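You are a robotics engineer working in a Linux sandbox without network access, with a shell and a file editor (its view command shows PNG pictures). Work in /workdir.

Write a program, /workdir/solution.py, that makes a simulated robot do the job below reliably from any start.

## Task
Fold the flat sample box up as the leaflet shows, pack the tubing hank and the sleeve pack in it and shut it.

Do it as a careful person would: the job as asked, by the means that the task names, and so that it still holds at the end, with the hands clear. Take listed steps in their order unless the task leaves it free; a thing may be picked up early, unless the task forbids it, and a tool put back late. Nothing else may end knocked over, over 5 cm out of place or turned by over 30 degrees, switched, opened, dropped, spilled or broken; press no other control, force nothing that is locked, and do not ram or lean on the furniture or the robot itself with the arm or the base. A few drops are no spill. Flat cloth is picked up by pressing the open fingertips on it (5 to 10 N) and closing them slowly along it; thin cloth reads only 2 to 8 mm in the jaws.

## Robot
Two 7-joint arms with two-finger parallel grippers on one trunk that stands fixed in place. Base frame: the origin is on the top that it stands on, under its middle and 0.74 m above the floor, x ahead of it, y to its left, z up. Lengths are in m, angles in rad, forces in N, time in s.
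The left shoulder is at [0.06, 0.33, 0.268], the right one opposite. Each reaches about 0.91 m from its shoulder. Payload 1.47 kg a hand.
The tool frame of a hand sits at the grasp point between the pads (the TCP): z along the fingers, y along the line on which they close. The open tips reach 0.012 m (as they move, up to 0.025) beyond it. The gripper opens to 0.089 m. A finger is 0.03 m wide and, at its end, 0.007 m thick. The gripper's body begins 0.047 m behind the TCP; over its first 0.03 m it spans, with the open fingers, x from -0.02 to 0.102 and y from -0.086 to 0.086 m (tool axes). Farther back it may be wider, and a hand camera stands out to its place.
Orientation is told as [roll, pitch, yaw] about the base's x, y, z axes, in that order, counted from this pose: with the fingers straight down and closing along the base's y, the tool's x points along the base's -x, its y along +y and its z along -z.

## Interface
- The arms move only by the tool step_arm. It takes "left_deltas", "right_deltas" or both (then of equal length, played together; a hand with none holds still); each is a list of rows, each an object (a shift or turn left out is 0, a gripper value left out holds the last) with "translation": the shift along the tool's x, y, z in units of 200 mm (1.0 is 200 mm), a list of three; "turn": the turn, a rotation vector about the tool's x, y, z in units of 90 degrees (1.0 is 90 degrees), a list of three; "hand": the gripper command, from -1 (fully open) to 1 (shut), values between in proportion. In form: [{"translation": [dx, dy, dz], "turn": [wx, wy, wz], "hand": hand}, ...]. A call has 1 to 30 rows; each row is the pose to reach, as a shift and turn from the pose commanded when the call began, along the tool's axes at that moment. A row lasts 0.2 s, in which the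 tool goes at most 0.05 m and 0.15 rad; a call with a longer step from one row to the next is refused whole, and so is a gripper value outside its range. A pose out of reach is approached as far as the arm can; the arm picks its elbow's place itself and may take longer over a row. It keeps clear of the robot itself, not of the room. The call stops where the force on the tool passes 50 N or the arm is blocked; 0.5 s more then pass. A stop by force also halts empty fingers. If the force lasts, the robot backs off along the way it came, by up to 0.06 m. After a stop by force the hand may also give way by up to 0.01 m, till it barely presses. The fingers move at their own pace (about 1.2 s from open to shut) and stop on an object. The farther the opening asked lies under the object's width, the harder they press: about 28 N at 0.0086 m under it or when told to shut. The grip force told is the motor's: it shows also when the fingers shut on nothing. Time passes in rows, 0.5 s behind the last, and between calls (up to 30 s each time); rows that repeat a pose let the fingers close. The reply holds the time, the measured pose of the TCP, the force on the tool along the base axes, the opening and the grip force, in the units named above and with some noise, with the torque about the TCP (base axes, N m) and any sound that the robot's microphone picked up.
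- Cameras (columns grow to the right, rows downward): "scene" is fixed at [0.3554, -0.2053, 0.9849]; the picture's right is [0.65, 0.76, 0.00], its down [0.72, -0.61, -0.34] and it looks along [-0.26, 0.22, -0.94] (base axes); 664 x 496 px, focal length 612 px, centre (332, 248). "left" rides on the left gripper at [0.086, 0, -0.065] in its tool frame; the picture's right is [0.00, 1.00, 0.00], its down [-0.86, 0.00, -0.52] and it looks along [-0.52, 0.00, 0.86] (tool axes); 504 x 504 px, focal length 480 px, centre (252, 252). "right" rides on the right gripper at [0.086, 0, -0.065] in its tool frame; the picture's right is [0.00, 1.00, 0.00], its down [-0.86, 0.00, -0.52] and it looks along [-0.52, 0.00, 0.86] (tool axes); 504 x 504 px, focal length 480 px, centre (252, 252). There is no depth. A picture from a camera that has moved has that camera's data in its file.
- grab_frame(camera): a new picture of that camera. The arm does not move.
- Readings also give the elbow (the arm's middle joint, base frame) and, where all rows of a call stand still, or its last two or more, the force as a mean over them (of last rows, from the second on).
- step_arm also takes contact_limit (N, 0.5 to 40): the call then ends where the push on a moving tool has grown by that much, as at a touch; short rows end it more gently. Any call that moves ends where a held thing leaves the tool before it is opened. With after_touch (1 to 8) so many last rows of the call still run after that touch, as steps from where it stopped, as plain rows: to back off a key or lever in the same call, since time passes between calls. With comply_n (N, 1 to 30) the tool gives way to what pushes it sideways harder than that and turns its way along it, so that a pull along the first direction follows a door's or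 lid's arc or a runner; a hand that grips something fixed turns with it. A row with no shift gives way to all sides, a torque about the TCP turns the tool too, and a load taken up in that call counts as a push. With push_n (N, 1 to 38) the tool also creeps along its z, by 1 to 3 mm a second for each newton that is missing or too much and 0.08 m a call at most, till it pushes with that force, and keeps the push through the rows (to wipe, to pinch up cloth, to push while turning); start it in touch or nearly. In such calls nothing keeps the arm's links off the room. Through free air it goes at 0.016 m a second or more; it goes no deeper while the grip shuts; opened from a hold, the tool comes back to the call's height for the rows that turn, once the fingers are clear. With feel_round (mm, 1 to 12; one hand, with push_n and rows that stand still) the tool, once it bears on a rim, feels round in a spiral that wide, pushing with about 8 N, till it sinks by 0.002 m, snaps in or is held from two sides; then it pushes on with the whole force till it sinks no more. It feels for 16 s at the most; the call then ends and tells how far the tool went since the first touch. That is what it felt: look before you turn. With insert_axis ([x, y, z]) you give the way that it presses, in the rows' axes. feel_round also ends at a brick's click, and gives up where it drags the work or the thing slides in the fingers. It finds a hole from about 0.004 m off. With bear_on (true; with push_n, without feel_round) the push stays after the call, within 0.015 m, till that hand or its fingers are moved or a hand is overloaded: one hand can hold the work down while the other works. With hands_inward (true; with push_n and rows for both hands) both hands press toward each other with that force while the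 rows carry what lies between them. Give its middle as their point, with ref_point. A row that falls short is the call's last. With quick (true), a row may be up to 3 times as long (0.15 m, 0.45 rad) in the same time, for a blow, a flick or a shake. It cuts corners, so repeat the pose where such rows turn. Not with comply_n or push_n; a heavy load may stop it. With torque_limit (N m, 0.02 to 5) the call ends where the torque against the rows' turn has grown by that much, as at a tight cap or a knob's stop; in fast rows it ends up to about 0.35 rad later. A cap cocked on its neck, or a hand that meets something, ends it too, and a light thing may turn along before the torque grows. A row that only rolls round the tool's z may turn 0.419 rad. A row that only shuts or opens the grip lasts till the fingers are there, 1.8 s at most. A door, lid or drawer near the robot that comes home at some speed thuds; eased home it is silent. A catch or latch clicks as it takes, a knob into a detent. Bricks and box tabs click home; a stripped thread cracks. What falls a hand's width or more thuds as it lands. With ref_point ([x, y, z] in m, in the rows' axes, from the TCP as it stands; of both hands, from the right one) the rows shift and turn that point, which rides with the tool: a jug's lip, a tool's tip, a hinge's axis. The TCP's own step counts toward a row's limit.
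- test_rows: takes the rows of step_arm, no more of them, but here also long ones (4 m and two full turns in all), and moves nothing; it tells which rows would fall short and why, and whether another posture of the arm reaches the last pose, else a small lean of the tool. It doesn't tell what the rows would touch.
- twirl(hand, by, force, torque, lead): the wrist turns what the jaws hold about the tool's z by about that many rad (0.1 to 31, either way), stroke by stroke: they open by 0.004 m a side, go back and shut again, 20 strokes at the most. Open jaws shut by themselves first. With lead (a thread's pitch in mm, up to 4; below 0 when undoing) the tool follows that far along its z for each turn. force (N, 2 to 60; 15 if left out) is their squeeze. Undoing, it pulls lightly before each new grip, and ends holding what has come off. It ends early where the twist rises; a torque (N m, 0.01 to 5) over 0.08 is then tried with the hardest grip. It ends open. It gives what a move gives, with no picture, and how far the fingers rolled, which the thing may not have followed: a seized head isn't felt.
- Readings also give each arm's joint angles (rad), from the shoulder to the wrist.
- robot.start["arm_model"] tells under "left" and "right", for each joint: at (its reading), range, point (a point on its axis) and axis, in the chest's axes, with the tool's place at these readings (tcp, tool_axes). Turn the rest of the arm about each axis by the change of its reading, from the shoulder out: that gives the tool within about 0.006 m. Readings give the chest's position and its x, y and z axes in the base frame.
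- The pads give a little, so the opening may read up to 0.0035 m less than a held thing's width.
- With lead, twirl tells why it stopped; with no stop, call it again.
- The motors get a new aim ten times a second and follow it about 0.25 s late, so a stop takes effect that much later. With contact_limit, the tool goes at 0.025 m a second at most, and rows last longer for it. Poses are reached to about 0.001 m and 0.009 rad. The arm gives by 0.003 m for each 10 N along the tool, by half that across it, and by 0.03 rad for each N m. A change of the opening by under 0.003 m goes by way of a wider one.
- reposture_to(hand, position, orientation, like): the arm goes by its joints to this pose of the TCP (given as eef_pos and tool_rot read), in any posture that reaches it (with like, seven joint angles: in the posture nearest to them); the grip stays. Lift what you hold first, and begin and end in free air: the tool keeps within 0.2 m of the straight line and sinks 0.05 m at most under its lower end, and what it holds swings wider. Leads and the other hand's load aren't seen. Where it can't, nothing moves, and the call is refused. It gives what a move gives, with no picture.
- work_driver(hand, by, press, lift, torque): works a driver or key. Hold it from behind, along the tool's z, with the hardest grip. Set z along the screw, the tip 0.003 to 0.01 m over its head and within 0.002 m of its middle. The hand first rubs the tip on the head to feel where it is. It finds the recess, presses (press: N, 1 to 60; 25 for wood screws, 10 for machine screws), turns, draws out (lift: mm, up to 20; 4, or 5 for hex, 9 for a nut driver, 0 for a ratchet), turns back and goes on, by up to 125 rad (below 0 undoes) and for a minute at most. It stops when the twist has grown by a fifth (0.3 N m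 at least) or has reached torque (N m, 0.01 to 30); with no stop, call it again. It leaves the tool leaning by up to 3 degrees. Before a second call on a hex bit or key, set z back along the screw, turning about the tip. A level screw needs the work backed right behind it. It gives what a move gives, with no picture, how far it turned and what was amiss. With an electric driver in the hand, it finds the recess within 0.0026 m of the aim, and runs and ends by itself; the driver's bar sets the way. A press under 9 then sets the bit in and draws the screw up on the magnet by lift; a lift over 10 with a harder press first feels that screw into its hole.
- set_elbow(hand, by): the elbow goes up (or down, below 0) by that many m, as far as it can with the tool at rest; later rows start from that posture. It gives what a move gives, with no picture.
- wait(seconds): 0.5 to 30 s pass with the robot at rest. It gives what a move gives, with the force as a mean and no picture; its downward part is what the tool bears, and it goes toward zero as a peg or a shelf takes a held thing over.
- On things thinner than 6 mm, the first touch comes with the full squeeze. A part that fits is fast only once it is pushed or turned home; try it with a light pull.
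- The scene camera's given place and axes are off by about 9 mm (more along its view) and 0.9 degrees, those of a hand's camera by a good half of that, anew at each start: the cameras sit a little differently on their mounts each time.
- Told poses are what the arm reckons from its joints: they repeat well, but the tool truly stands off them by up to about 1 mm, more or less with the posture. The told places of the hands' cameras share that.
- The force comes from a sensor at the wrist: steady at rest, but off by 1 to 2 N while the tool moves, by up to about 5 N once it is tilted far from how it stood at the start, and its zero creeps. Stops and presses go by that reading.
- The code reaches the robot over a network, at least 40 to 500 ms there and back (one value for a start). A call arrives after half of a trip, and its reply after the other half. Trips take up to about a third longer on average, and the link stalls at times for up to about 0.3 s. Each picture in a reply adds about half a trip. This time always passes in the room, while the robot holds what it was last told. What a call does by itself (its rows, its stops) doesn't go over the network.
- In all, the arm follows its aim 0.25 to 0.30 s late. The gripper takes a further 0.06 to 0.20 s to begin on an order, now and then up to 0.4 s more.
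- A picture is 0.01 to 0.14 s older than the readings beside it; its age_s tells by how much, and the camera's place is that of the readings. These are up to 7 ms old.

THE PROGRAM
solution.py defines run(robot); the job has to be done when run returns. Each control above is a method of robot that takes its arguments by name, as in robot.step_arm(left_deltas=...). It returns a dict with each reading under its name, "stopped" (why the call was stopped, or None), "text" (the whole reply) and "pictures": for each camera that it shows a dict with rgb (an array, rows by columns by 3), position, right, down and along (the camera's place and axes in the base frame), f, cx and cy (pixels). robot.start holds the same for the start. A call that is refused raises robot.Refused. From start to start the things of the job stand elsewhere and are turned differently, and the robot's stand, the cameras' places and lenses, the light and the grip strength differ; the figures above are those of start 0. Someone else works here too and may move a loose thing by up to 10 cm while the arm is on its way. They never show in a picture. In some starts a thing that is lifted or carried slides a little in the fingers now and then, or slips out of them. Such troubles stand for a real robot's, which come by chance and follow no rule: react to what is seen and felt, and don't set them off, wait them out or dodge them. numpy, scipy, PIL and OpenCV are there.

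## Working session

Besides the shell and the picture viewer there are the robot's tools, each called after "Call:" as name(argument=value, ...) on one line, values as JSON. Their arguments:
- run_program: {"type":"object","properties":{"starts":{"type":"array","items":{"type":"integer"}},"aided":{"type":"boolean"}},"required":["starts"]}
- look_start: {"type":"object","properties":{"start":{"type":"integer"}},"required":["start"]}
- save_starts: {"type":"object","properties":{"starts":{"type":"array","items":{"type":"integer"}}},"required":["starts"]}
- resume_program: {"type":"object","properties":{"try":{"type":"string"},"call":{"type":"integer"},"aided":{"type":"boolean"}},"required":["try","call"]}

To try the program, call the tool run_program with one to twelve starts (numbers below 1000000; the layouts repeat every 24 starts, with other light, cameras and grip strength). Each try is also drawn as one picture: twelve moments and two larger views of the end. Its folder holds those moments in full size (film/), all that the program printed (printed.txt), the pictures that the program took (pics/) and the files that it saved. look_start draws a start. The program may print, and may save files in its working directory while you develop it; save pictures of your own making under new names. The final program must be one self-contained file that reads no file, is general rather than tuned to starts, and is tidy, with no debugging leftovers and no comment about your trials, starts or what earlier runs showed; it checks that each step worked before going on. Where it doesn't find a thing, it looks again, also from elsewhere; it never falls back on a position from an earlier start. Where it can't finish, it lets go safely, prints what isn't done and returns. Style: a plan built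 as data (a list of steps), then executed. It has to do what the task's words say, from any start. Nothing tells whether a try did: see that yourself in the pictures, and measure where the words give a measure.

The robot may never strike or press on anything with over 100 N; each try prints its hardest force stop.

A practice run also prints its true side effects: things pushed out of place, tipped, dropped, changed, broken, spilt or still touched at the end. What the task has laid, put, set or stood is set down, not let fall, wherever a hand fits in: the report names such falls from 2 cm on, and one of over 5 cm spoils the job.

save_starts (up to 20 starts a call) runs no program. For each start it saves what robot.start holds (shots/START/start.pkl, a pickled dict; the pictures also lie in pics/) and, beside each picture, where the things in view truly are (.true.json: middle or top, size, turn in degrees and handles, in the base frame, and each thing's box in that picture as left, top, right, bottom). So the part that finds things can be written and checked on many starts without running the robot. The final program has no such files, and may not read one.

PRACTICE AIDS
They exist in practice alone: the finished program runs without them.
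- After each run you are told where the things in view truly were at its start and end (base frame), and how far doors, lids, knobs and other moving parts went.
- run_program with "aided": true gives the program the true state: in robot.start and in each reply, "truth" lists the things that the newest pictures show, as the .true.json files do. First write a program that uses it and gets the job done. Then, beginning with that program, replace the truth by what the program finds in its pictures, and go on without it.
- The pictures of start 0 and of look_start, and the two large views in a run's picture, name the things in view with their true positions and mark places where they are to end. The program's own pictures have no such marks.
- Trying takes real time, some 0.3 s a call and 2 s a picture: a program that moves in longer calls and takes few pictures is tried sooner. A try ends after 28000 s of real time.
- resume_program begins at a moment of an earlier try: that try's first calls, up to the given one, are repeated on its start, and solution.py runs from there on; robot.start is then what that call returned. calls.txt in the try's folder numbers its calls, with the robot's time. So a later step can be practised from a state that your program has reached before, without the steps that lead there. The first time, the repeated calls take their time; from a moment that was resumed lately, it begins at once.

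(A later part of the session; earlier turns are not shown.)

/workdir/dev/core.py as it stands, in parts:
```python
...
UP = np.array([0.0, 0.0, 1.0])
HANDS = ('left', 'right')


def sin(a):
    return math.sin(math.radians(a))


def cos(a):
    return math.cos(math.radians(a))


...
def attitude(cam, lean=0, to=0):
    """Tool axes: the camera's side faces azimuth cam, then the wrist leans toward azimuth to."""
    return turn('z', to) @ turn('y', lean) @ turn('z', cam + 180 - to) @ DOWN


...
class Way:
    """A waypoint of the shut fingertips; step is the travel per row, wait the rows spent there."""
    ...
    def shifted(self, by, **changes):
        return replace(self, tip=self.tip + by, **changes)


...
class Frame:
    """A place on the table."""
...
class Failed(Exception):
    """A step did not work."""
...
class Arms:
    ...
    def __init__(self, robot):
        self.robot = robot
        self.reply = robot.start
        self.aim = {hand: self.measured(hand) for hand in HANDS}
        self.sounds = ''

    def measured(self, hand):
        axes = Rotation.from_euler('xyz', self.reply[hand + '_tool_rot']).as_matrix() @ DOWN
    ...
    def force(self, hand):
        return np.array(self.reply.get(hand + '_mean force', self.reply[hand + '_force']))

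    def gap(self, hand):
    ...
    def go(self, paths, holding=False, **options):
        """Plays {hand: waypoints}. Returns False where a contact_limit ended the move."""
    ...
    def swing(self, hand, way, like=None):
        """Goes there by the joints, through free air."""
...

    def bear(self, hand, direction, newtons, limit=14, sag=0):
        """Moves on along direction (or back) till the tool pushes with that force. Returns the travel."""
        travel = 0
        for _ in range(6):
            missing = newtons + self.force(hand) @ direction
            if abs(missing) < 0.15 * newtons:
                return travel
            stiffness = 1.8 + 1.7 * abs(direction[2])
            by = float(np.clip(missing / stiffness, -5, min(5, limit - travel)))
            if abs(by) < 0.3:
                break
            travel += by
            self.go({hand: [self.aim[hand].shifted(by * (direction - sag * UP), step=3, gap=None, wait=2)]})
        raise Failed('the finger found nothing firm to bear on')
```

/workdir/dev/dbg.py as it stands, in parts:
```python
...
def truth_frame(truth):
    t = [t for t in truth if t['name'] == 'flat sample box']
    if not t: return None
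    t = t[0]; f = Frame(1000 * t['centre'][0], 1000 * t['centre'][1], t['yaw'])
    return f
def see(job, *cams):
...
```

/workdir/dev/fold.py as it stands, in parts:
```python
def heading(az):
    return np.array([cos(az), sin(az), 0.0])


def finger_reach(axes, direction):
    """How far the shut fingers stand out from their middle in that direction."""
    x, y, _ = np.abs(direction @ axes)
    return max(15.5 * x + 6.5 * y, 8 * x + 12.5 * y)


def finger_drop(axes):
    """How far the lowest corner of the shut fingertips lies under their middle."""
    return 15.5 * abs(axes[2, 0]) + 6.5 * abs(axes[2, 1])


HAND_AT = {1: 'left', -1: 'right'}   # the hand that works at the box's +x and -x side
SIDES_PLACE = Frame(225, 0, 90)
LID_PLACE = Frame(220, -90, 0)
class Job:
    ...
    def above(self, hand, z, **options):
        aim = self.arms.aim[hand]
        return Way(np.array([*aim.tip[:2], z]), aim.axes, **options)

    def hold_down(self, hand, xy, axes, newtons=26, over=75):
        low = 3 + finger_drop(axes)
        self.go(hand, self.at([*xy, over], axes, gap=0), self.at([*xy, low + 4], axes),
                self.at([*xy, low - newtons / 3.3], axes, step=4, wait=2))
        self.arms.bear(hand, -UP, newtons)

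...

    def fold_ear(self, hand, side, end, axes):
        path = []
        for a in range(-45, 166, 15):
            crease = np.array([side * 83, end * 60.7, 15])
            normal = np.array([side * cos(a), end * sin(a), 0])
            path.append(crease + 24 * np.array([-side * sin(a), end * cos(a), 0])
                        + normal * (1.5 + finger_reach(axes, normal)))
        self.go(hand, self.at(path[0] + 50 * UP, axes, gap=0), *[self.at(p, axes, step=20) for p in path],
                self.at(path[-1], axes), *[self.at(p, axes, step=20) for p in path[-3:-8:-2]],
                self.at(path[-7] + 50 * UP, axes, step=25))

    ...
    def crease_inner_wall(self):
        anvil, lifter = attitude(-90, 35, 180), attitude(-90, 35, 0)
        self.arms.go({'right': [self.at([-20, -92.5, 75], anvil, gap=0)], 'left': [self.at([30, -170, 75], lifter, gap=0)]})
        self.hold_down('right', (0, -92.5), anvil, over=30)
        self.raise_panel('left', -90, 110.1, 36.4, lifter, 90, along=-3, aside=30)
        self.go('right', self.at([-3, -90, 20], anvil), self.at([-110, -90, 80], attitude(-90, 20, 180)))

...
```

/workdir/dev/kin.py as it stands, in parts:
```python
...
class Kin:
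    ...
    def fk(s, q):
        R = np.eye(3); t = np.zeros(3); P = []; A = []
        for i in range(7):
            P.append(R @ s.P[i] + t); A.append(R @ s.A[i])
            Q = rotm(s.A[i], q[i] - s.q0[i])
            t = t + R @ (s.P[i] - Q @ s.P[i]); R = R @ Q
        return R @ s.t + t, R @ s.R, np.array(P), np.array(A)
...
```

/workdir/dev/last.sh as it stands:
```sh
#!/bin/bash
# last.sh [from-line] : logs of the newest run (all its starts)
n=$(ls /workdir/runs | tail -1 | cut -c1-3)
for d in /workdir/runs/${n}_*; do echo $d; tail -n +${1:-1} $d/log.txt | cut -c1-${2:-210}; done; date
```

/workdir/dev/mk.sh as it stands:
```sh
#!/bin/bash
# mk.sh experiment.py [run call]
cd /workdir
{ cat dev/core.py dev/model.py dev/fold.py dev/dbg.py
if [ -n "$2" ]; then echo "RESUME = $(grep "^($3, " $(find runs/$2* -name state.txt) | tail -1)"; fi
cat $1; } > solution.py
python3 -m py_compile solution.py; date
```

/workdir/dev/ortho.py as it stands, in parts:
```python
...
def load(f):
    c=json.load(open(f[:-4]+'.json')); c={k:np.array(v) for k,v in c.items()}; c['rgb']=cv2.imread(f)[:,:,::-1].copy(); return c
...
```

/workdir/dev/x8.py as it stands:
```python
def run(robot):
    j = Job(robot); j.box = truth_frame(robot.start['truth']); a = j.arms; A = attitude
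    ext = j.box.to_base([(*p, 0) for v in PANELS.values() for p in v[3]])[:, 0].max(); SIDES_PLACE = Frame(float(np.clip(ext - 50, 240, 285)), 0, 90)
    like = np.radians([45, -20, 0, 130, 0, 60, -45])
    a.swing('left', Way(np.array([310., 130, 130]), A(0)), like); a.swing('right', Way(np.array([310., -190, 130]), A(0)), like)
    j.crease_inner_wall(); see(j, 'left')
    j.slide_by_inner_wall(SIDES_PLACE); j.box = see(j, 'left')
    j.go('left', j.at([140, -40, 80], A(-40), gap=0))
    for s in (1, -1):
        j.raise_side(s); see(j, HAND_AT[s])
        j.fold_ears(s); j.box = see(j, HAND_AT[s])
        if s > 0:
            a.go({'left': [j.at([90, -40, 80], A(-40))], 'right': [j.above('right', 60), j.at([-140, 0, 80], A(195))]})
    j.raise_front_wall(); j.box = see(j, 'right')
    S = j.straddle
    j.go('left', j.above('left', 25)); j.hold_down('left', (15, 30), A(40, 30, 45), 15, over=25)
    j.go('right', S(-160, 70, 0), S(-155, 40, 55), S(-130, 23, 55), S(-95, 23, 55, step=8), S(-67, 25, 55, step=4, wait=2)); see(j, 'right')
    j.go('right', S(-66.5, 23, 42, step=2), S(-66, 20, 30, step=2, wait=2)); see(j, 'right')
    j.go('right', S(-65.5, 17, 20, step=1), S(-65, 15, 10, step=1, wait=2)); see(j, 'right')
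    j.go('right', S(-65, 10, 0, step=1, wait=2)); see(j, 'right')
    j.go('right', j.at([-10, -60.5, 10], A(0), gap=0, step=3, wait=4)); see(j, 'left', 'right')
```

View /workdir/start0/pics/000_scene.png

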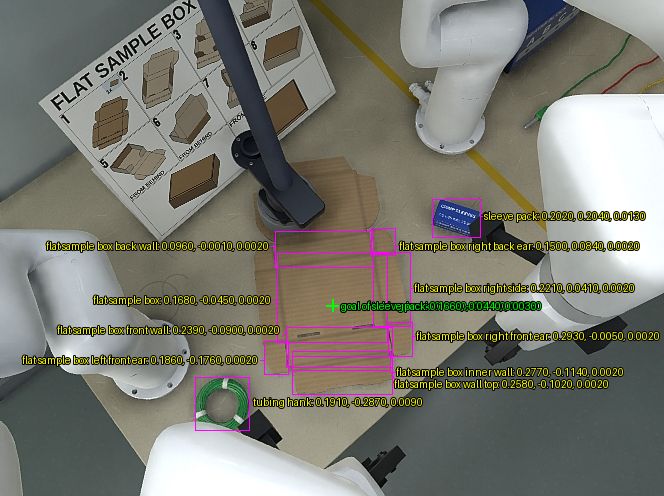

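```bash
cd /workdir && ls tmp runs/036_start3 runs/035_start3 runs/035_start3/* | head -120; cat shots/3/pics/*scene*.true.json | head -c 3500; echo; cat runs/036_start3/log.txt | cut -c1-220; cat runs/037_start3/log.txt | cut -c1-260
```

```text
runs/035_start3/calls.txt
runs/035_start3/film.png
runs/035_start3/log.txt
runs/035_start3/printed.txt
runs/035_start3/solution.py
runs/035_start3/state.txt

runs/035_start3:
calls.txt
film
film.png
log.txt
pics
printed.txt
solution.py
state.txt

runs/035_start3/film:
00_112s.png
01_120s.png
02_129s.png
03_129s.png
04_136s.png
05_144s.png
06_153s.png
07_162s.png
08_174s.png
09_174s.png
10_185s.png
11_190s.png

runs/035_start3/pics:
091_left.json
091_left.png
098_left.json
098_left.png
100_left.json
100_left.png
102_left.json
102_left.png
105_left.json
105_left.png
107_left.json
107_left.png

runs/036_start3:
calls.txt
film
film.png
log.txt
pics
printed.txt
solution.py
state.txt

tmp:
lay.png
m.png
srch.py
{"time_s": 0.0, "things": [{"name": "flat sample box", "centre": [0.197, -0.048, 0.002], "size": [0.163, 0.128, 0.003], "yaw": 94.0, "tilt": 0, "foot_top_z": [0.0, 0.003], "box": [268, 245, 366, 320]}, {"name": "tubing hank", "centre": [0.203, -0.279, 0.009], "size": [0.084, 0.084, 0.017], "yaw": -18.0, "tilt": 0, "foot_top_z": [0.0, 0.017], "box": [155, 254, 205, 304]}, {"name": "flat sample box inside", "top": [0.195, -0.048, 0.003], "size": [0.136, 0.091], "yaw": 94.0}, {"name": "sleeve pack", "centre": [0.032, 0.187, 0.013], "size": [0.07, 0.04, 0.025], "yaw": 43.0, "tilt": 0, "foot_top_z": [0.0, 0.025], "box": [432, 171, 478, 218]}, {"name": "flat sample box right front ear", "centre": [0.276, 0.058, 0.002], "handles": [[0.294, 0.055, 0.002]], "moves": "turns", "axis": [0.06, -1.0, 0.0], "pivot": [0.251, 0.057, 0.002], "now":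 -0.0, "shut_open": [90.0, 0.0], "box": [367, 316, 388, 347]}, {"name": "flat sample box inner wall", "centre": [0.326, -0.04, 0.002], "handles": [[0.337, -0.039, 0.002]], "moves": "turns", "axis": [0.06, -1.0, 0.0], "pivot": [0.307, -0.041, 0.002], "now": 0.0, "shut_open": [90.0, 0.0], "box": [270, 346, 364, 372]}, {"name": "flat sample box wall top", "centre": [0.304, -0.041, 0.002], "moves": "turns", "axis": [0.06, -1.0, 0.0], "pivot": [0.3, -0.042, 0.002], "now": -0.0, "shut_open": [90.0, 0.0], "box": [270, 342, 364, 348]}, {"name": "flat sample box front wall", "centre": [0.281, -0.043, 0.002], "moves": "turns", "axis": [0.06, -1.0, 0.0], "pivot": [0.261, -0.044, 0.002], "now": -0.0, "shut_open": [90.0, 0.0], "box": [267, 319, 367, 345]}, {"name": "flat sample box right side", "centre": [0.191, 0.053, 0.002], "moves": "turns", "axis": [1.0, 0.06, 0.0], "pivot": [0.192, 0.033, 0.002], "now": 0.0, "shut_open": [90.0, 0.0], "box": [363, 246, 388, 317]}, {"name": "flat sample box left front ear", "centre": [0.288, -0.144, 0.002], "handles": [[0.306, -0.134, 0.002]], "moves": "turns", "axis": [0.06, -1.0, 0.0], "pivot": [0.264, -0.146, 0.002], "now": -0.0, "shut_open": [90.0, 0.0], "box": [246, 318, 266, 349]}, {"name": "flat sample box right back ear", "centre": [0.108, 0.047, 0.002], "handles": [[0.092, 0.042, 0.002]], "moves": "turns", "axis": [-0.06, 1.0, 0.0], "pivot": [0.13, 0.05, 0.002], "now": 0.0, "shut_open": [90.0, 0.0], "box": [364, 220, 384, 246]}, {"name": "flat sample box left side", "centre": [0.203, -0.149, 0.002], "moves": "turns", "axis": [-1.0, -0.06, 0.0], "pivot": [0.202, -0.129, 0.002], "now": 0.0, "shut_open": [90.0, 0.0], "box": [245, 247, 268, 320]}, {"name": "flat sample box back wall", "centre": [0.113, -0.053, 0.002], "moves": "turns", "axis":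 [-0.06, 1.0, 0.0], "pivot": [0.133, -0.052, 0.002], "now": -0.0, "shut_open": [90.0, 0.0], "box": [268, 222, 363, 246]}, {"name": "flat sample box left back ear", "centre": [0.121, -0.154, 0.002], "handles": [[0.104, -0.147, 0.002]], "moves": "turns", "axis": [-0.06, 1.0, 0.0], "pivot": [0.143, -0.154, 0.002], "now": 0.0, "shut_open": [90.0, 0.0], "box": [247, 222, 267, 248]}]}
#1 4s | l [169.9 -125.3 130. ] e[0. 0. 0.] F[0.1 0.3 -0.4] g88.7 q[-8 -34 46 152 28 57 16]
#2 8s | r [-149.4 -103.1 129.7] e[0. 0. 0.] F[0.2 0.2 -0.3] g88.7 q[-8 -39 37 158 26 58 8]
#3 10s | r [-20.2 -92. 76. ] e[-0.2 0.5 1. ] F[0.7 0.1 0.2] g0.0 | l [30. -170. 74.9] e[-0. 0. -0.1] F[0.8 0.1 -0.2] g0.0
#4 12s | r [0.3 -91.7 4.8] e[0.3 0.8 5.9] F[-2.8 5.3 17.4] g0.0
#5 14s | r [0.3 -91.7 4.3] e[0.3 0.8 7.9] F[-4.4 7.6 25.4] g0.0
#6 17s | l [-3.1 -162.5 4.1] e[-0.1 -9.5 3. ] F[-0.2 -12.4 -0.1] g0.0
#7 18s | l [-2.8 -162.6 4.9] e[0.2 -11.6 4.3] F[-0.7 -15.2 0. ] g0.0
#8 22s | l [-3.2 -140.7 24.1] e[-0.2 0.5 0.8] F[0.6 -0.4 -0.2] g0.0
#9 26s | l [26.9 -125.4 33.2] e[-0.1 0.7 0.4] F[0.8 -0.3 -0.2] g0.0
#1 4s | l [310.2 130.1 129.8] e[0. 0. 0.] F[0. 0.1 -0.3] g88.7 q[-8 -34 46 152 28 56 16]
#2 8s | r [310. -190. 130.2] e[0. 0. 0.] F[-0.2 0.2 -0.3] g88.7 q[-8 -39 37 158 26 58 8]
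#3 10s | l [309.5 100. 50.2] e[-0.5 0. 0.2] F[0.2 0. -0.5] g0.0 | r [299.9 -200.3 49.7] e[-0.1 -0.3 -0.3] F[-0.2 0.5 0. ] g0.0
#4 12s | l [309.2 99.4 4.2] e[-0.8 -0.6 0.2] F[0.1 -0.1 -0.5] g0.0 | r [300.1 -199.9 3.7] e[0.1 0.1 -0.3] F[-0.1 0.3 -0.2] g0.0
#5 13s | l [309.6 99.5 0.2] e[-0.4 -0.5 4.2] F[-0.5 -0.4 0. ] g0.0 | r [300.4 -200.  0.1] e[0.4 -0. 4.1] F[-0.1 0. 1. ] g0.0 stopped in row 3 (left hand): the force on the tool passed its limit at 50 N (the readings are from after the stop); the commanded pose
```

```bash
cd /workdir && python3 - <<'E'
import re
s=open('dev/core.py').read()
s=s.replace("""        self.sounds = ''

    def measured""","""        self.zero = {hand: np.zeros(3) for hand in HANDS}
        self.sounds = ''

    def measured""")
s=s.replace("""        return np.array(self.reply.get(hand + '_mean force', self.reply[hand + '_force']))
""","""        return np.array(self.reply.get(hand + '_mean force', self.reply[hand + '_force'])) - self.zero[hand]

    def tare(self, hand):
        self.zero[hand] = self.zero[hand] + self.force(hand)
""")
open('dev/core.py','w').write(s)
E
cat > dev/x9.py <<'E'
def lift_edge(j, hand, az, hinge, length, axes, along=0, push=16, clear=6, probe=()):
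    a = j.arms
    out = heading(az); outward = j.box.axes @ out
    offset = out * (hinge + finger_reach(axes, out)) + heading(az + 90) * along + UP * finger_drop(axes)
    def at(u, z, **options): return j.at(offset + out * u + UP * z, axes, **options)
    j.go(hand, at(length + clear, 60, gap=0), at(length + clear, 8), at(length + clear, 2, step=3, wait=2)); a.tare(hand)
    j.go(hand, at(length + clear, -1.3, step=1, wait=2))
    table = a.measured(hand).tip[2]
    j.go(hand, at(length, -1.3, step=4), at(length - 6, -3, step=2, wait=2))
    for _ in range(5):
        force = a.force(hand); missing = push - force @ outward; risen = a.measured(hand).tip[2] - table
        if missing < 1.5 and risen < 0.4: break
        inward = float(np.clip(0.6 * missing, -3, 5))
        j.go(hand, a.aim[hand].shifted(-inward * outward - UP * (0.3 * inward + risen + (3 - force[2]) / 3.3), step=2, wait=2))
    start = a.aim[hand]; last = 0
    for top in probe:
        j.go(hand, *[start.shifted(length * ((cos(b) - 1) * outward + sin(b) * UP), step=4, wait=2 * (b == top)) for b in range(last + 3, top + 1, 3)]); last = top
        see(j, hand)
def run(robot):
    j = Job(robot); j.box = truth_frame(robot.start['truth']); a = j.arms; A = attitude
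    like = np.radians([45, -20, 0, 130, 0, 60, -45])
    a.swing('left', Way(np.array([310., 130, 130]), A(0)), like); a.swing('right', Way(np.array([310., -190, 130]), A(0)), like)
    anvil, lifter = attitude(-90, 35, 180), attitude(-90, 35, 0)
    a.go({'right': [j.at([-20, -92.5, 75], anvil, gap=0)], 'left': [j.at([30, -170, 75], lifter, gap=0)]})
    j.hold_down('right', (0, -92.5), anvil, 36, over=30)
    global DBG
    d0 = DBG
    DBG = lambda arms, hands, q=False: d0(arms, HANDS)
    lift_edge(j, 'left', -90, 110.1, 36.4, lifter, along=-3, push=20, probe=(9, 18, 30, 45, 60))
E
sh dev/mk.sh dev/x9.py
```

```text
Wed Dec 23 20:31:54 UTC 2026
```

Call:
run_program(starts=[3,10], aided=true)

```text
start 3: the program ran to its end; ended at 40 s after 23 calls; force stops 0; side effects: flat box front is still touched; flat box roll is still touched; flat box inner is still touched; picture: runs/038_start3/film.png
truly, at the start (base frame, m): flat sample box middle [0.197, -0.048, 0.002], turned 94.0 degrees; tubing hank middle [0.203, -0.279, 0.009], turned -18.0 degrees; flat sample box inside top [0.195, -0.048, 0.003], turned 94.0 degrees; sleeve pack middle [0.032, 0.187, 0.013], turned 43.0 degrees; flat sample box right front ear middle [0.276, 0.058, 0.002], turned to -0.0 degrees (shut 90.0, open 0.0); flat sample box inner wall middle [0.326, -0.04, 0.002], turned to 0.0 degrees (shut 90.0, open 0.0); flat sample box wall top middle [0.304, -0.041, 0.002], turned to -0.0 degrees (shut 90.0, open 0.0); flat sample box front wall middle [0.281, -0.043, 0.002], turned to -0.0 degrees (shut 90.0, open 0.0); flat sample box right side middle [0.191, 0.053, 0.002], turned to 0.0 degrees (shut 90.0, open 0.0); flat sample box left front ear middle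 [0.288, -0.144, 0.002], turned to -0.0 degrees (shut 90.0, open 0.0); flat sample box right back ear middle [0.108, 0.047, 0.002], turned to 0.0 degrees (shut 90.0, open 0.0); flat sample box left side middle [0.203, -0.149, 0.002], turned to 0.0 degrees (shut 90.0, open 0.0); flat sample box back wall middle [0.113, -0.053, 0.002], turned to -0.0 degrees (shut 90.0, open 0.0); flat sample box left back ear middle [0.121, -0.154, 0.002], turned to 0.0 degrees (shut 90.0, open 0.0)
truly, at the end (base frame, m): flat sample box middle [0.197, -0.048, 0.002], turned 94.0 degrees; tubing hank middle [0.203, -0.279, 0.009], turned -18.0 degrees; flat sample box inside top [0.196, -0.048, 0.003], turned 94.0 degrees; sleeve pack middle [0.032, 0.187, 0.013], turned 43.0 degrees; flat sample box front wall middle [0.281, -0.042, 0.001], turned to -0.2 degrees (shut 90.0, open 0.0); flat sample box inner wall middle [0.314, -0.04, 0.02], turned to 67.9 degrees (shut 90.0, open 0.0); flat sample box wall top middle [0.304, -0.041, 0.001], turned to 1.8 degrees (shut 90.0, open 0.0); flat sample box left front ear middle [0.289, -0.143, 0.002], turned to 0.1 degrees (shut 90.0, open 0.0); flat sample box left side middle [0.204, -0.149, 0.002], turned to 0.0 degrees (shut 90.0, open 0.0); flat sample box right side middle [0.191, 0.053, 0.002], turned to 0.0 degrees (shut 90.0, open 0.0); flat sample box back wall middle [0.114, -0.053, 0.002], turned to -0.1 degrees (shut 90.0, open 0.0); flat sample box left back ear middle [0.121, -0.154, 0.002], turned to -0.0 degrees (shut 90.0, open 0.0); flat sample box right back ear middle [0.108, 0.048, 0.002], turned to -0.0 degrees (shut 90.0, open 0.0); flat sample box lid middle [0.035, -0.058, 0.002], turned to -0.0 degrees (shut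 90.0, open 0.0); flat sample box left lid wing middle [0.039, -0.15, 0.002], turned to -0.0 degrees (shut 90.0, open 0.0); flat sample box right lid wing middle [0.027, 0.033, 0.002], turned to -0.0 degrees (shut 90.0, open 0.0)
truly, parts that move: flat sample box right front ear turns from 90 (shut) to 0 (open) degrees: -0 at the start, -0 to 0.1 on the way, 0.1 at the end; flat sample box inner wall turns from 90 (shut) to 0 (open) degrees: 0 at the start, -0.6 to 67.9 on the way, 67.9 at the end; flat sample box wall top turns from 90 (shut) to 0 (open) degrees: -0 at the start, -0 to 8.8 on the way, 1.8 at the end; flat sample box front wall turns from 90 (shut) to 0 (open) degrees: -0 at the start, -0.3 to -0 on the way, -0.2 at the end; flat sample box right side turns from 90 (shut) to 0 (open) degrees: 0 at the start, 0 to 0 on the way, 0 at the end; flat sample box left front ear turns from 90 (shut) to 0 (open) degrees: -0 at the start, -0 to 0.1 on the way, 0.1 at the end; flat sample box right back ear turns from 90 (shut) to 0 (open) degrees: 0 at the start, 0 to 0 on the way, -0 at the end; flat sample box left side turns from 90 (shut) to 0 (open) degrees: 0 at the start, 0 to 0 on the way, 0 at the end

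start 10: the program ran to its end; ended at 41 s after 23 calls; force stops 0; side effects: flat box front is still touched; flat box roll is still touched; flat box inner is still touched; picture: runs/038_start10/film.png
truly, at the start (base frame, m): flat sample box middle [0.175, -0.083, 0.002], turned 82.0 degrees; tubing hank middle [0.257, -0.316, 0.009], turned 44.0 degrees; flat sample box inside top [0.174, -0.083, 0.003], turned 82.0 degrees; sleeve pack middle [0.023, 0.104, 0.013], turned -99.0 degrees; flat sample box inner wall middle [0.303, -0.101, 0.002], turned to 0.0 degrees (shut 90.0, open 0.0); flat sample box wall top middle [0.281, -0.098, 0.002], turned to -0.0 degrees (shut 90.0, open 0.0); flat sample box right front ear middle [0.274, 0.005, 0.002], turned to -0.0 degrees (shut 90.0, open 0.0); flat sample box front wall middle [0.258, -0.095, 0.002], turned to -0.0 degrees (shut 90.0, open 0.0); flat sample box left front ear middle [0.245, -0.195, 0.002], turned to -0.0 degrees (shut 90.0, open 0.0); flat sample box right side middle [0.19, 0.017, 0.002], turned to 0.0 degrees (shut 90.0, open 0.0); flat sample box left side middle [0.161, -0.183, 0.002], turned to 0.0 degrees (shut 90.0, open 0.0); flat sample box right back ear middle [0.108, 0.029, 0.002], turned to 0.0 degrees (shut 90.0, open 0.0); flat sample box back wall middle [0.092, -0.071, 0.002], turned to -0.0 degrees (shut 90.0, open 0.0); flat sample box left back ear middle [0.079, -0.171, 0.002], turned to 0.0 degrees (shut 90.0, open 0.0)
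truly, at the end (base frame, m): flat sample box middle [0.167, -0.079, 0.002], turned 83.0 degrees; tubing hank middle [0.257, -0.316, 0.009], turned 44.0 degrees; flat sample box inside top [0.165, -0.079, 0.003], turned 83.0 degrees; sleeve pack middle [0.023, 0.104, 0.013], turned -99.0 degrees; flat sample box front wall middle [0.25, -0.09, 0.001], turned to -0.3 degrees (shut 90.0, open 0.0); flat sample box inner wall middle [0.283, -0.095, 0.02], turned to 65.8 degrees (shut 90.0, open 0.0); flat sample box wall top middle [0.273, -0.093, 0.001], turned to 2.6 degrees (shut 90.0, open 0.0); flat sample box left front ear middle [0.238, -0.19, 0.002], turned to 0.0 degrees (shut 90.0, open 0.0); flat sample box left side middle [0.154, -0.18, 0.002], turned to 0.0 degrees (shut 90.0, open 0.0); flat sample box right side middle [0.18, 0.021, 0.002], turned to 0.0 degrees (shut 90.0, open 0.0); flat sample box back wall middle [0.084, -0.068, 0.002], turned to -0.0 degrees (shut 90.0, open 0.0); flat sample box left back ear middle [0.071, -0.168, 0.002], turned to -0.0 degrees (shut 90.0, open 0.0); flat sample box right back ear middle [0.098, 0.032, 0.002], turned to -0.0 degrees (shut 90.0, open 0.0); flat sample box lid middle [0.006, -0.058, 0.002], turned to 0.0 degrees (shut 90.0, open 0.0); flat sample box left lid wing middle [-0.008, -0.148, 0.002], turned to 0.0 degrees (shut 90.0, open 0.0); flat sample box right lid wing middle [0.015, 0.033, 0.002], turned to -0.0 degrees (shut 90.0, open 0.0)
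truly, parts that move: flat sample box inner wall turns from 90 (shut) to 0 (open) degrees: 0 at the start, -0.6 to 65.8 on the way, 65.8 at the end; flat sample box wall top turns from 90 (shut) to 0 (open) degrees: -0 at the start, -0 to 8.2 on the way, 2.6 at the end; flat sample box right front ear turns from 90 (shut) to 0 (open) degrees: -0 at the start, -0 to -0 on the way, 0 at the end; flat sample box front wall turns from 90 (shut) to 0 (open) degrees: -0 at the start, -0.3 to -0 on the way, -0.3 at the end; flat sample box left front ear turns from 90 (shut) to 0 (open) degrees: -0 at the start, -0 to -0 on the way, 0 at the end; flat sample box right side turns from 90 (shut) to 0 (open) degrees: 0 at the start, 0 to 0 on the way, 0 at the end; flat sample box left side turns from 90 (shut) to 0 (open) degrees: 0 at the start, 0 to 0 on the way, 0 at the end; flat sample box right back ear turns from 90 (shut) to 0 (open) degrees: 0 at the start, 0 to 0 on the way, -0 at the end
```

```bash
cd /workdir && sh dev/last.sh 4 200
```

```text
/workdir/runs/038_start10
#4 13s | r [0.8 -92.3 3.5] e[0.8 0.2 7.7] F[-5.8 -2. 22.6] g0.0
#5 15s | r [0.9 -92.3 3.3] e[0.9 0.2 11.3] F[-8.2 -2.9 31.8] g0.0
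#6 17s | l [-3.6 -168.5 6.5] e[-0.6 -0.5 0.8] F[0.6 0.1 0.8] g0.0 | r [1. -92.3 3.3] e[1. 0.2 11.3] F[-8.3 -2.9 31.6] g0.0
#7 19s | l [-3.6 -168.5 3.3] e[-0.6 -0.5 0.9] F[-0.1 0.1 0.1] g0.0 | r [1. -92.3 3.3] e[1. 0.2 11.3] F[-8.1 -2.9 31.5] g0.0
#8 21s | l [-2.9 -162.  2.8] e[0.1 -6. 2.1] F[-1.3 -6.9 0.9] g0.0 | r [1.6 -91.9 3.7] e[1.6 0.6 11.7] F[-6.9 -2.4 31. ] g0.0
#9 23s | l [-2.2 -160.7 2.7] e[0.8 -9.7 3.7] F[0. -10.6 2.5] g0.0 | r [2. -90.7 3.8] e[2. 1.8 11.8] F[-5.7 -0.8 30.2] g0.0
#10 25s | l [-1.3 -158.9 2.8] e[1.7 -12.9 4.8] F[0.8 -13.4 5.6] g0.0 | r [2.6 -89. 3.8] e[2.6 3.5 11.8] F[-4.9 1.2 29.4] g0.0
#11 26s | l [-0.7 -157.5 3. ] e[2.3 -15.5 5. ] F[0.9 -16.4 5. ] g0.0 | r [3.1 -87.5 3.7] e[3.1 5. 11.8] F[-4.5 3.2 28.7] g0.0
#12 28s | l [-0.3 -155.8 2.8] e[2.7 -15.9 4.5] F[1.5 -17.7 2.7] g0.0 | r [3.4 -85.7 3.9] e[3.4 6.8 11.9] F[-4.3 5.5 28.2] g0.0
#13 29s | l [0.1 -154.8 2.9] e[3.1 -16.3 4.7] F[0.8 -18.4 2.2] g0.0 | r [3.7 -84.8 3.8] e[3.7 7.7 11.8] F[-4.1 6.8 27.9] g0.0
#14 31s | l [0.4 -153.7 7.3] e[3.4 -15.6 3.4] F[0.5 -18.1 0.6] g0.0 | r [3.8 -84. 3.8] e[3.8 8.5 11.8] F[-3.9 7.8 27.6] g0.0
#15 SEE BW=0 FW=0 IW=5 LBE=0 LFE=0 LID=0 LS=0 LW=0 RBE=0 RFE=0 RS=0 WT=2 box=([3.0, 8.0, 2.0], 1, 0)
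#16 33s | l [0.4 -152.2 13. ] e[3.4 -15.5 3.5] F[2.4 -17.1 1.5] g0.0 | r [3.7 -83.9 3.8] e[3.7 8.6 11.8] F[-3.7 8. 27.5] g0.0
#17 SEE BW=0 FW=0 IW=10 LBE=0 LFE=0 LID=0 LS=0 LW=0 RBE=0 RFE=0 RS=0 WT=5 box=([3.0, 8.0, 2.0], 1, 0)
#18 35s | l [0.4 -149.1 20.7] e[3.4 -15.5 4.2] F[2.8 -16.2 3.6] g0.0 | r [3.8 -83.8 3.7] e[3.8 8.7 11.7] F[-3.7 8. 27.3] g0.0
#19 SEE BW=0 FW=0 IW=20 LBE=0 LFE=0 LID=0 LS=0 LW=0 RBE=0 RFE=0 RS=0 WT=8 box=([3.0, 8.0, 2.0], 1, 0)
#20 38s | l [0.3 -141.6 30.2] e[3.3 -13.8 6.2] F[4.5 -13.8 8.8] g0.0 | r [3.8 -83.8 3.7] e[3.8 8.7 11.7] F[-3.8 8.1 27.2] g0.0
#21 SEE BW=0 FW=0 IW=41 LBE=0 LFE=0 LID=0 LS=0 LW=0 RBE=0 RFE=0 RS=0 WT=6 box=([3.0, 8.0, 2.0], 1, 0)
#22 40s | l [-0.2 -130.1 36.6] e[2.8 -9.8 6.9] F[6.9 -9.2 13.2] g0.0 | r [3.8 -83.8 3.7] e[3.8 8.7 11.7] F[-3.7 7.9 27.3] g0.0
#23 SEE BW=0 FW=0 IW=66 LBE=0 LFE=0 LID=0 LS=0 LW=0 RBE=0 RFE=0 RS=0 WT=3 box=([3.0, 8.0, 2.0], 1, 0)
/workdir/runs/038_start3
#4 12s | r [0.4 -92.4 4.1] e[0.4 0.1 8.3] F[-4.8 8.8 28.2] g0.0
#5 14s | r [0.4 -92.4 4. ] e[0.4 0.1 10.4] F[-6. 11.3 36.7] g0.0
#6 16s | l [-3.8 -168.9 5.8] e[-0.8 -0.9 0.1] F[0.4 -0.2 -0.1] g0.0 | r [0.4 -92.5 4. ] e[0.4 -0. 10.4] F[-6. 11.1 36.8] g0.0
#7 18s | l [-3.4 -169.  2.8] e[-0.4 -1. 0.4] F[0.2 -0.4 0.1] g0.0 | r [0.5 -92.6 4. ] e[0.5 -0.1 10.4] F[-5.9 11.1 36.8] g0.0
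#8 20s | l [-3.1 -162.6 3.3] e[-0.1 -6.6 2.5] F[-1. -7.5 -0. ] g0.0 | r [0.5 -92.7 4. ] e[0.5 -0.2 10.5] F[-5.7 10.9 36.5] g0.0
#9 22s | l [-3. -162.5 3.1] e[0. -11.5 5.2] F[0.9 -13.3 4.8] g0.0 | r [0.6 -92.7 4. ] e[0.6 -0.2 10.5] F[-5.8 10.8 36.4] g0.0
#10 24s | l [-2.8 -162.5 3.2] e[0.2 -15.5 6.2] F[-0.2 -18.4 4. ] g0.0 | r [0.6 -92.7 4. ] e[0.6 -0.2 10.5] F[-5.7 10.7 36.3] g0.0
#11 25s | l [-2.7 -162.4 3.2] e[0.3 -16.4 6.6] F[0. -18.5 3.9] g0.0 | r [0.6 -92.7 4. ] e[0.6 -0.2 10.5] F[-5.7 10.7 36.4] g0.0
#12 27s | l [-2.7 -162.4 3.2] e[0.3 -17.3 7. ] F[0.5 -19.9 5.5] g0.0 | r [0.6 -92.7 4. ] e[0.6 -0.2 10.5] F[-5.6 10.8 36.4] g0.0
#13 28s | l [-2.7 -162.4 3.2] e[0.3 -17.4 6.6] F[-0.6 -20.4 2.8] g0.0 | r [0.7 -92.7 4. ] e[0.7 -0.2 10.5] F[-5.6 10.8 36.4] g0.0
#14 30s | l [-2.5 -161.7 8.1] e[0.5 -17.2 5.8] F[-1.7 -20.2 0.9] g0.0 | r [0.7 -92.6 4. ] e[0.7 -0.1 10.5] F[-5.7 10.8 36.4] g0.0
#15 SEE BW=0 FW=0 IW=6 LBE=0 LFE=0 LID=0 LS=0 LW=0 RBE=0 RFE=0 RS=0 WT=3 box=([0.0, 0.0, 2.0], 0, 0)
#16 32s | l [-2.7 -160. 14.1] e[0.3 -16.8 6.3] F[-1.6 -20.3 2.4] g0.0 | r [0.8 -92.5 3.9] e[0.8 0. 10.4] F[-5.5 10.7 36.2] g0.0
#17 SEE BW=0 FW=0 IW=11 LBE=0 LFE=0 LID=0 LS=0 LW=0 RBE=0 RFE=0 RS=0 WT=6 box=([0.0, 0.0, 2.0], 0, 0)
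#18 34s | l [-2.4 -156.7 22. ] e[0.6 -16.5 7.2] F[-0.4 -20.6 5.8] g0.0 | r [1. -92.4 4. ] e[1. 0.1 10.4] F[-5.4 10.8 36.1] g0.0
#19 SEE BW=0 FW=0 IW=21 LBE=0 LFE=0 LID=0 LS=0 LW=0 RBE=0 RFE=0 RS=0 WT=9 box=([0.0, 0.0, 2.0], 0, 0)
#20 37s | l [-2.5 -149.3 30.9] e[0.5 -14.9 8.5] F[2. -16.3 11.7] g0.0 | r [1. -92.4 4. ] e[1. 0.1 10.4] F[-5.3 10.8 36.2] g0.0
#21 SEE BW=0 FW=0 IW=43 LBE=0 LFE=0 LID=0 LS=0 LW=0 RBE=0 RFE=0 RS=0 WT=6 box=([0.0, 0.0, 2.0], 0, 0)
#22 40s | l [-2.6 -137.6 36.7] e[0.4 -10.7 8.6] F[5.3 -11.1 18.5] g0.0 | r [1.2 -92.5 4.1] e[1.2 -0. 10.5] F[-5. 10.9 36. ] g0.0
#23 SEE BW=0 FW=0 IW=68 LBE=0 LFE=0 LID=0 LS=0 LW=0 RBE=0 RFE=0 RS=0 WT=2 box=([0.0, 0.0, 2.0], 0, 0)
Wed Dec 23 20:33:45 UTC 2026
```

```bash
cd /workdir && cat dev/kin.py && cat > tmp/fit.py <<'E'
import sys,pickle,glob,ast,numpy as np
sys.path.insert(0,'dev')
from kin import Kin
from scipy.optimize import nnls
np.set_printoptions(precision=2,suppress=True,linewidth=150)
A=[];B=[];tag=[]
for d in sys.argv[1:]:
    st=int(d.split('start')[1]); S=pickle.load(open(f'shots/{st}/start.pkl','rb'))
    K={h:Kin(S,h) for h in('left','right')}
    for l in open(d+'/data.txt'):
        n,h,q,e,r,F,T,tip,z=ast.literal_eval(l)
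        F=np.array(F);T=np.array(T)
        if np.linalg.norm(F)<4: continue
        t,R,P,Ax=K[h].fk(np.array(q)); tp=t+0.0245*R[:,2]
        tau=np.cross(Ax,t-P)@F+Ax@T
        Jv=np.cross(Ax,tp-P).T*1000; Jw=Ax.T*150
        A.append(np.r_[Jv,Jw]*tau); B.append(np.r_[e,np.array(r)*150]); tag.append((st,n,h))
A=np.array(A);B=np.array(B)
c,res=nnls(A.reshape(-1,7),B.ravel()); print('K',1/c,'rms',res/np.sqrt(B.size))
for t,a,b in list(zip(tag,A,B))[::5]: print(t,b,a@c-b)
E
python3 tmp/fit.py runs/038_start3 runs/038_start10
```

```text
import numpy as np, pickle
from scipy.spatial.transform import Rotation as Rot
def rotm(a, t):
    K = np.array([[0, -a[2], a[1]], [a[2], 0, -a[0]], [-a[1], a[0], 0]])
    return np.eye(3) + np.sin(t) * K + (1 - np.cos(t)) * K @ K
class Kin:
    def __init__(s, start, h):
        m = start['arm_model'][h]; c = np.array(start['chest position'])
        s.q0 = np.array(m['at']); s.lim = np.array(m['range'])
        s.P = np.array(m['point']) + c; s.A = np.array([a / np.linalg.norm(a) for a in np.array(m['axis'])])
        s.t = np.array(m['tcp']) + c; s.R = Rot.from_matrix(np.array(m['tool_axes']).T).as_matrix()
    def fk(s, q):
        R = np.eye(3); t = np.zeros(3); P = []; A = []
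        for i in range(7):
            P.append(R @ s.P[i] + t); A.append(R @ s.A[i])
            Q = rotm(s.A[i], q[i] - s.q0[i])
            t = t + R @ (s.P[i] - Q @ s.P[i]); R = R @ Q
        return R @ s.t + t, R @ s.R, np.array(P), np.array(A)
if __name__ == '__main__':
    d = pickle.load(open('/workdir/shots/0/start.pkl', 'rb'))
    np.set_printoptions(precision=4, suppress=True)
    for h in ('left', 'right'):
        k = Kin(d, h)
        p, R, P, A = k.fk(np.zeros(7)); print(h, p, '\n', R, '\n', np.c_[P, A])
    k = Kin(d, 'left'); print(k.fk([-0.588, -1.016, 1.262, 2.44, 0.984, 1.328, 1.665])[0])
    k = Kin(d, 'right'); print(k.fk([2.182, -1.229, -1.899, 2.932, -0.038, 1.094, -2.019])[0])
K [1990.01  565.54  492.23  668.25  179.07  436.46  176.6 ] rms 2.0795858094647515
(3, 4, 'right') [-0.13  0.41  8.31  1.12 -0.67  0.72] [ 2.62  3.58 -3.77  0.21 -0.92  0.03]
(3, 8, 'right') [ 0.18  0.53 10.46  1.29 -0.96  1.02] [ 3.33  4.84 -4.34  0.51 -1.19 -0.09]
(3, 11, 'left') [16.37  1.46  6.58 -0.43 -4.25  3.1 ] [-1.58  0.96 -0.73  0.36  0.66 -0.75]
(3, 13, 'right') [ 0.18  0.73 10.46  1.29 -0.96  1.02] [ 3.41  4.7  -4.28  0.54 -1.2  -0.11]
(3, 18, 'left') [16.43  1.74  7.25 -0.69 -4.58  3.71] [-0.1   0.67 -0.32  0.54  0.53 -0.87]
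(3, 22, 'right') [-0.05  1.15 10.48  1.44 -0.95  1.32] [ 3.36  4.47 -4.36  0.42 -1.16 -0.29]
(10, 8, 'left') [ 5.92 -0.68  2.11 -0.27 -1.79  1.05] [ 0.33  0.46  0.29 -0.03  0.11 -0.03]
(10, 10, 'right') [-3.08  3.1  11.83  2.91 -0.99  1.81] [ 1.    3.81 -4.21  0.71 -0.14 -0.18]
(10, 13, 'left') [16.57  0.85  4.66 -0.3  -4.5   3.61] [ 0.58  0.48 -0.08  0.08  0.23 -0.42]
(10, 16, 'right') [-8.03  4.91 11.79  3.68  0.12  2.85] [ 1.66  3.52 -3.55  0.44 -0.24 -0.6 ]
(10, 22, 'left') [10.1   1.43  6.85 -0.3  -2.08  1.8 ] [ 1.42 -1.53 -2.4  -0.17 -1.07  0.39]
```

```bash
cd /workdir && cat > tmp/fit.py <<'E'
import sys,pickle,glob,ast,numpy as np
sys.path.insert(0,'dev')
from kin import Kin
from scipy.optimize import nnls
np.set_printoptions(precision=2,suppress=True,linewidth=150)
A=[];B=[];tag=[]
for d in sys.argv[1:]:
    st=int(d.split('start')[1]); S=pickle.load(open(f'shots/{st}/start.pkl','rb'))
    K={h:Kin(S,h) for h in('left','right')}
    for l in open(d+'/data.txt'):
        n,h,q,e,r,F,T,tip,z=ast.literal_eval(l)
        F=np.array(F);T=np.array(T)
        if np.linalg.norm(F)<4: continue
        t,R,P,Ax=K[h].fk(np.array(q)); tp=t+0.0245*R[:,2]
        tau=np.cross(Ax,t-P)@F+Ax@T
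        Jv=np.cross(Ax,tp-P).T*1000; Jw=Ax.T*150
        zz=R[:,2]; ex=np.zeros((6,2)); ex[:3,0]=zz*(zz@F); ex[:3,1]=F-zz*(zz@F)
        A.append(np.c_[np.r_[Jv,Jw]*tau,ex]); B.append(np.r_[e,np.array(r)*150]); tag.append((st,n,h,np.degrees(q).round().astype(int).tolist(),F.round().tolist(),T.round(2).tolist()))
A=np.array(A);B=np.array(B)
c,res=nnls(A.reshape(-1,9),B.ravel()); print('K',1/c[:7],c[7:],'rms',res/np.sqrt(B.size))
for t,a,b in list(zip(tag,A,B))[::7]: print(t,b,a@c-b)
E
python3 tmp/fit.py runs/038_start3 runs/038_start10
```

```text
K [1389.48 1675.1   596.25  584.16  134.16  452.43   55.19] [0.23 0.08] rms 0.6064986969458749
(3, 4, 'right', [14, 5, 29, 156, 98, 25, -55], [-8.0, -5.0, 28.0], [0.06, 0.04, 0.03]) [-0.13  0.41  8.31  1.12 -0.67  0.72] [ 0.73  0.54 -0.19 -0.01 -0.01 -0.02]
(3, 9, 'right', [14, 5, 29, 156, 98, 25, -56], [-10.0, -7.0, 36.0], [0.08, 0.06, 0.03]) [ 0.18  0.63 10.46  1.29 -0.96  1.02] [ 0.95  0.84  0.21  0.23  0.02 -0.2 ]
(3, 13, 'left', [7, 24, 43, 135, 109, 6, -59], [20.0, 1.0, 3.0], [-0.17, -0.32, 0.17]) [17.34  1.5   6.65 -0.71 -4.58  3.41] [-1.1   0.58 -1.72  0.45  1.57 -1.08]
(3, 18, 'right', [14, 5, 29, 156, 98, 25, -56], [-10.0, -6.0, 36.0], [0.12, 0.11, 0.08]) [-0.15  0.95 10.38  1.44 -0.95  1.32] [ 1.13  0.77  0.23  0.12  0.   -0.38]
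(10, 6, 'right', [100, -65, -115, 167, -115, 24, 98], [2.0, -9.0, 32.0], [0.13, -0.18, -0.06]) [-0.09  1.01 11.28  2.35 -1.69  0.77] [ 0.46 -0.42  0.43 -0.01  0.11  0.27]
(10, 10, 'right', [100, -65, -116, 167, -115, 24, 98], [-2.0, -5.0, 29.0], [0.15, -0.14, -0.01]) [-3.08  3.1  11.83  2.91 -0.99  1.81] [ 0.08 -0.49 -0.09 -0.15 -0.05 -0.12]
(10, 14, 'left', [0, 35, 58, 137, 58, -5, -20], [18.0, -2.0, 1.0], [0.01, -0.4, 0.18]) [15.97  1.19  3.36 -0.26 -4.2   3.61] [ 1.26 -0.58  0.32 -0.27  0.77 -0.56]
(10, 20, 'right', [100, -65, -116, 167, -115, 24, 98], [-8.0, -3.0, 27.0], [0.2, 0.0, 0.05]) [-8.05  5.01 11.69  3.69  0.27  2.85] [-0.2  -0.43  0.17 -0.5  -0.17 -0.47]
```

```bash
cd /workdir && python3 - <<'E'
s=open('dev/core.py').read()
i=s.index("    def bear(self")
s=s[:i]+'''    def press(self, wanted, tolerance=2.5):
        """Shifts the hands, which are in touch, till each feels the force in {hand: force}."""
        for _ in range(7):
            off = {hand: self.force(hand) - force for hand, force in wanted.items()}
            if max(map(np.linalg.norm, off.values())) < tolerance:
                return
            self.go({hand: [self.aim[hand].shifted(np.clip(GIVE * miss, -5, 5), step=2, gap=None, wait=2)]
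                     for hand, miss in off.items()})
        raise Failed('the fingers found nothing firm to bear on')
'''
s=s.replace("HANDS = ('left', 'right')\n","HANDS = ('left', 'right')\nOTHER = {'left': 'right', 'right': 'left'}\nGIVE = np.array([0.65, 0.65, 0.3])  # how far a hand yields per newton\n")
open('dev/core.py','w').write(s)
s=open('dev/fold.py').read()
i=s.index("    def hold_down"); k=s.index("    def fold_ear(")
s=s[:i]+'''    def hold_down(self, hand, xy, axes, newtons=HOLD, over=75):
        low = 3 + finger_drop(axes)
        self.go(hand, self.at([*xy, over], axes, gap=0), self.at([*xy, low + 4], axes, wait=2))
        self.arms.tare(hand)
        self.go(hand, self.at([*xy, low - 2], axes, step=2), self.at([*xy, low - newtons / 4], axes, step=3, wait=2))
        self.arms.press({hand: newtons * UP}, tolerance=5)

    def let_go(self, hand, z=75):
        """Takes the strain off a finger that presses, without dragging the card, and lifts it."""
        now = self.arms.measured(hand)
        self.go(hand, Way(now.tip + UP, self.arms.aim[hand].axes, step=4), Way(np.array([*now.tip[:2], z]), self.arms.aim[hand].axes))

    def raise_panel(self, hand, az, hinge, length, axes, angle, along=0, aside=0, push=16, clear=7, least=1.5):
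        """Bends up the flat panel that runs toward azimuth az from its crease at distance hinge.

        The fingers bear on its cut edge and take it up by friction, then get behind it and push it over."""
        out, arm = heading(az), 0.8 * length
        outward = self.box.axes @ out
        offset = out * (hinge + finger_reach(axes, out)) + heading(az + 90) * along + UP * finger_drop(axes)

        def at(u, z, shift=0, **options):
            return self.at(offset + out * u + UP * z + heading(az + 90) * shift, axes, **options)

        self.go(hand, at(length + clear, 70, gap=0), at(length + clear, 8), at(length + clear, 2.5, step=3, wait=2))
        self.arms.tare(hand)
        self.go(hand, at(length + clear, -1.5, step=1), at(length, -2, step=4), at(length - push / 2, -2 - push / 8, step=2, wait=2))
        self.arms.press({hand: push * outward + 3 * UP, OTHER[hand]: HOLD * UP - push / 2 * outward}, tolerance=3)
        start = self.arms.aim[hand]
        self.go(hand, *[start.shifted(length * ((cos(a) - 1) * outward + sin(a) * UP), step=4, wait=0) for a in range(3, 52, 3)])
        ways = [at(length * cos(50) + 4, length * sin(50) + 3, step=5), at(length + clear, length * sin(50) + 3, step=15),
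                at(length + clear, 5, aside, step=20), at(length - 2, 5, aside, step=10)]
        for a in np.linspace(25, min(angle, 90), 10):
            ways.append(at(length * cos(a) + 1.5 * sin(a) - 4 + a / 30, np.clip(length * sin(a) - 9, 5, arm), aside, step=7))
        for a in np.arange(angle, 95, -10)[::-1]:
            ways.append(at(arm * cos(a) + 1.5 * sin(a) - 1.5, 1.5 + arm * sin(a) - 1.5 * cos(a), aside, step=6))
        self.go(hand, *ways[:-1], replace(ways[-1], wait=8 if angle > 90 else 2))
        if np.linalg.norm(self.arms.force(hand)) < least:
            raise Failed('the finger slid off the panel')
        self.go(hand, at(5, arm + 3, aside, step=15), at(length - 5, arm + 3, aside, step=15), at(length, 75, aside))

'''+s[k:]
s=s.replace("SIDES_PLACE = Frame(225, 0, 90)","HOLD = 33                            # the force that holds the blank down\nSIDES_PLACE = Frame(225, 0, 90)")
s=s.replace("""        self.go('right', self.at([-3, -90, 20], anvil), self.at([-110, -90, 80], attitude(-90, 20, 180)))""","""        self.let_go('right', 20)
        self.go('right', self.at([-110, -90, 80], attitude(-90, 20, 180)))""")
open('dev/fold.py','w').write(s)
s=open('dev/x8.py').read()
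s=s.replace("""a.go({'left': [j.at([90, -40, 80], A(-40))], 'right': [j.above('right', 60), j.at([-140, 0, 80], A(195))]})""","""j.let_go('right', 60); a.go({'left': [j.at([90, -40, 80], A(-40))], 'right': [j.at([-140, 0, 80], A(195))]})""")
s=s.replace("j.go('left', j.above('left', 25));","j.let_go('left', 25); see(j, 'right');")
open('dev/x8.py','w').write(s)
E
sh dev/mk.sh dev/x8.py
```

```text
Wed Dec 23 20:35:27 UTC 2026
```

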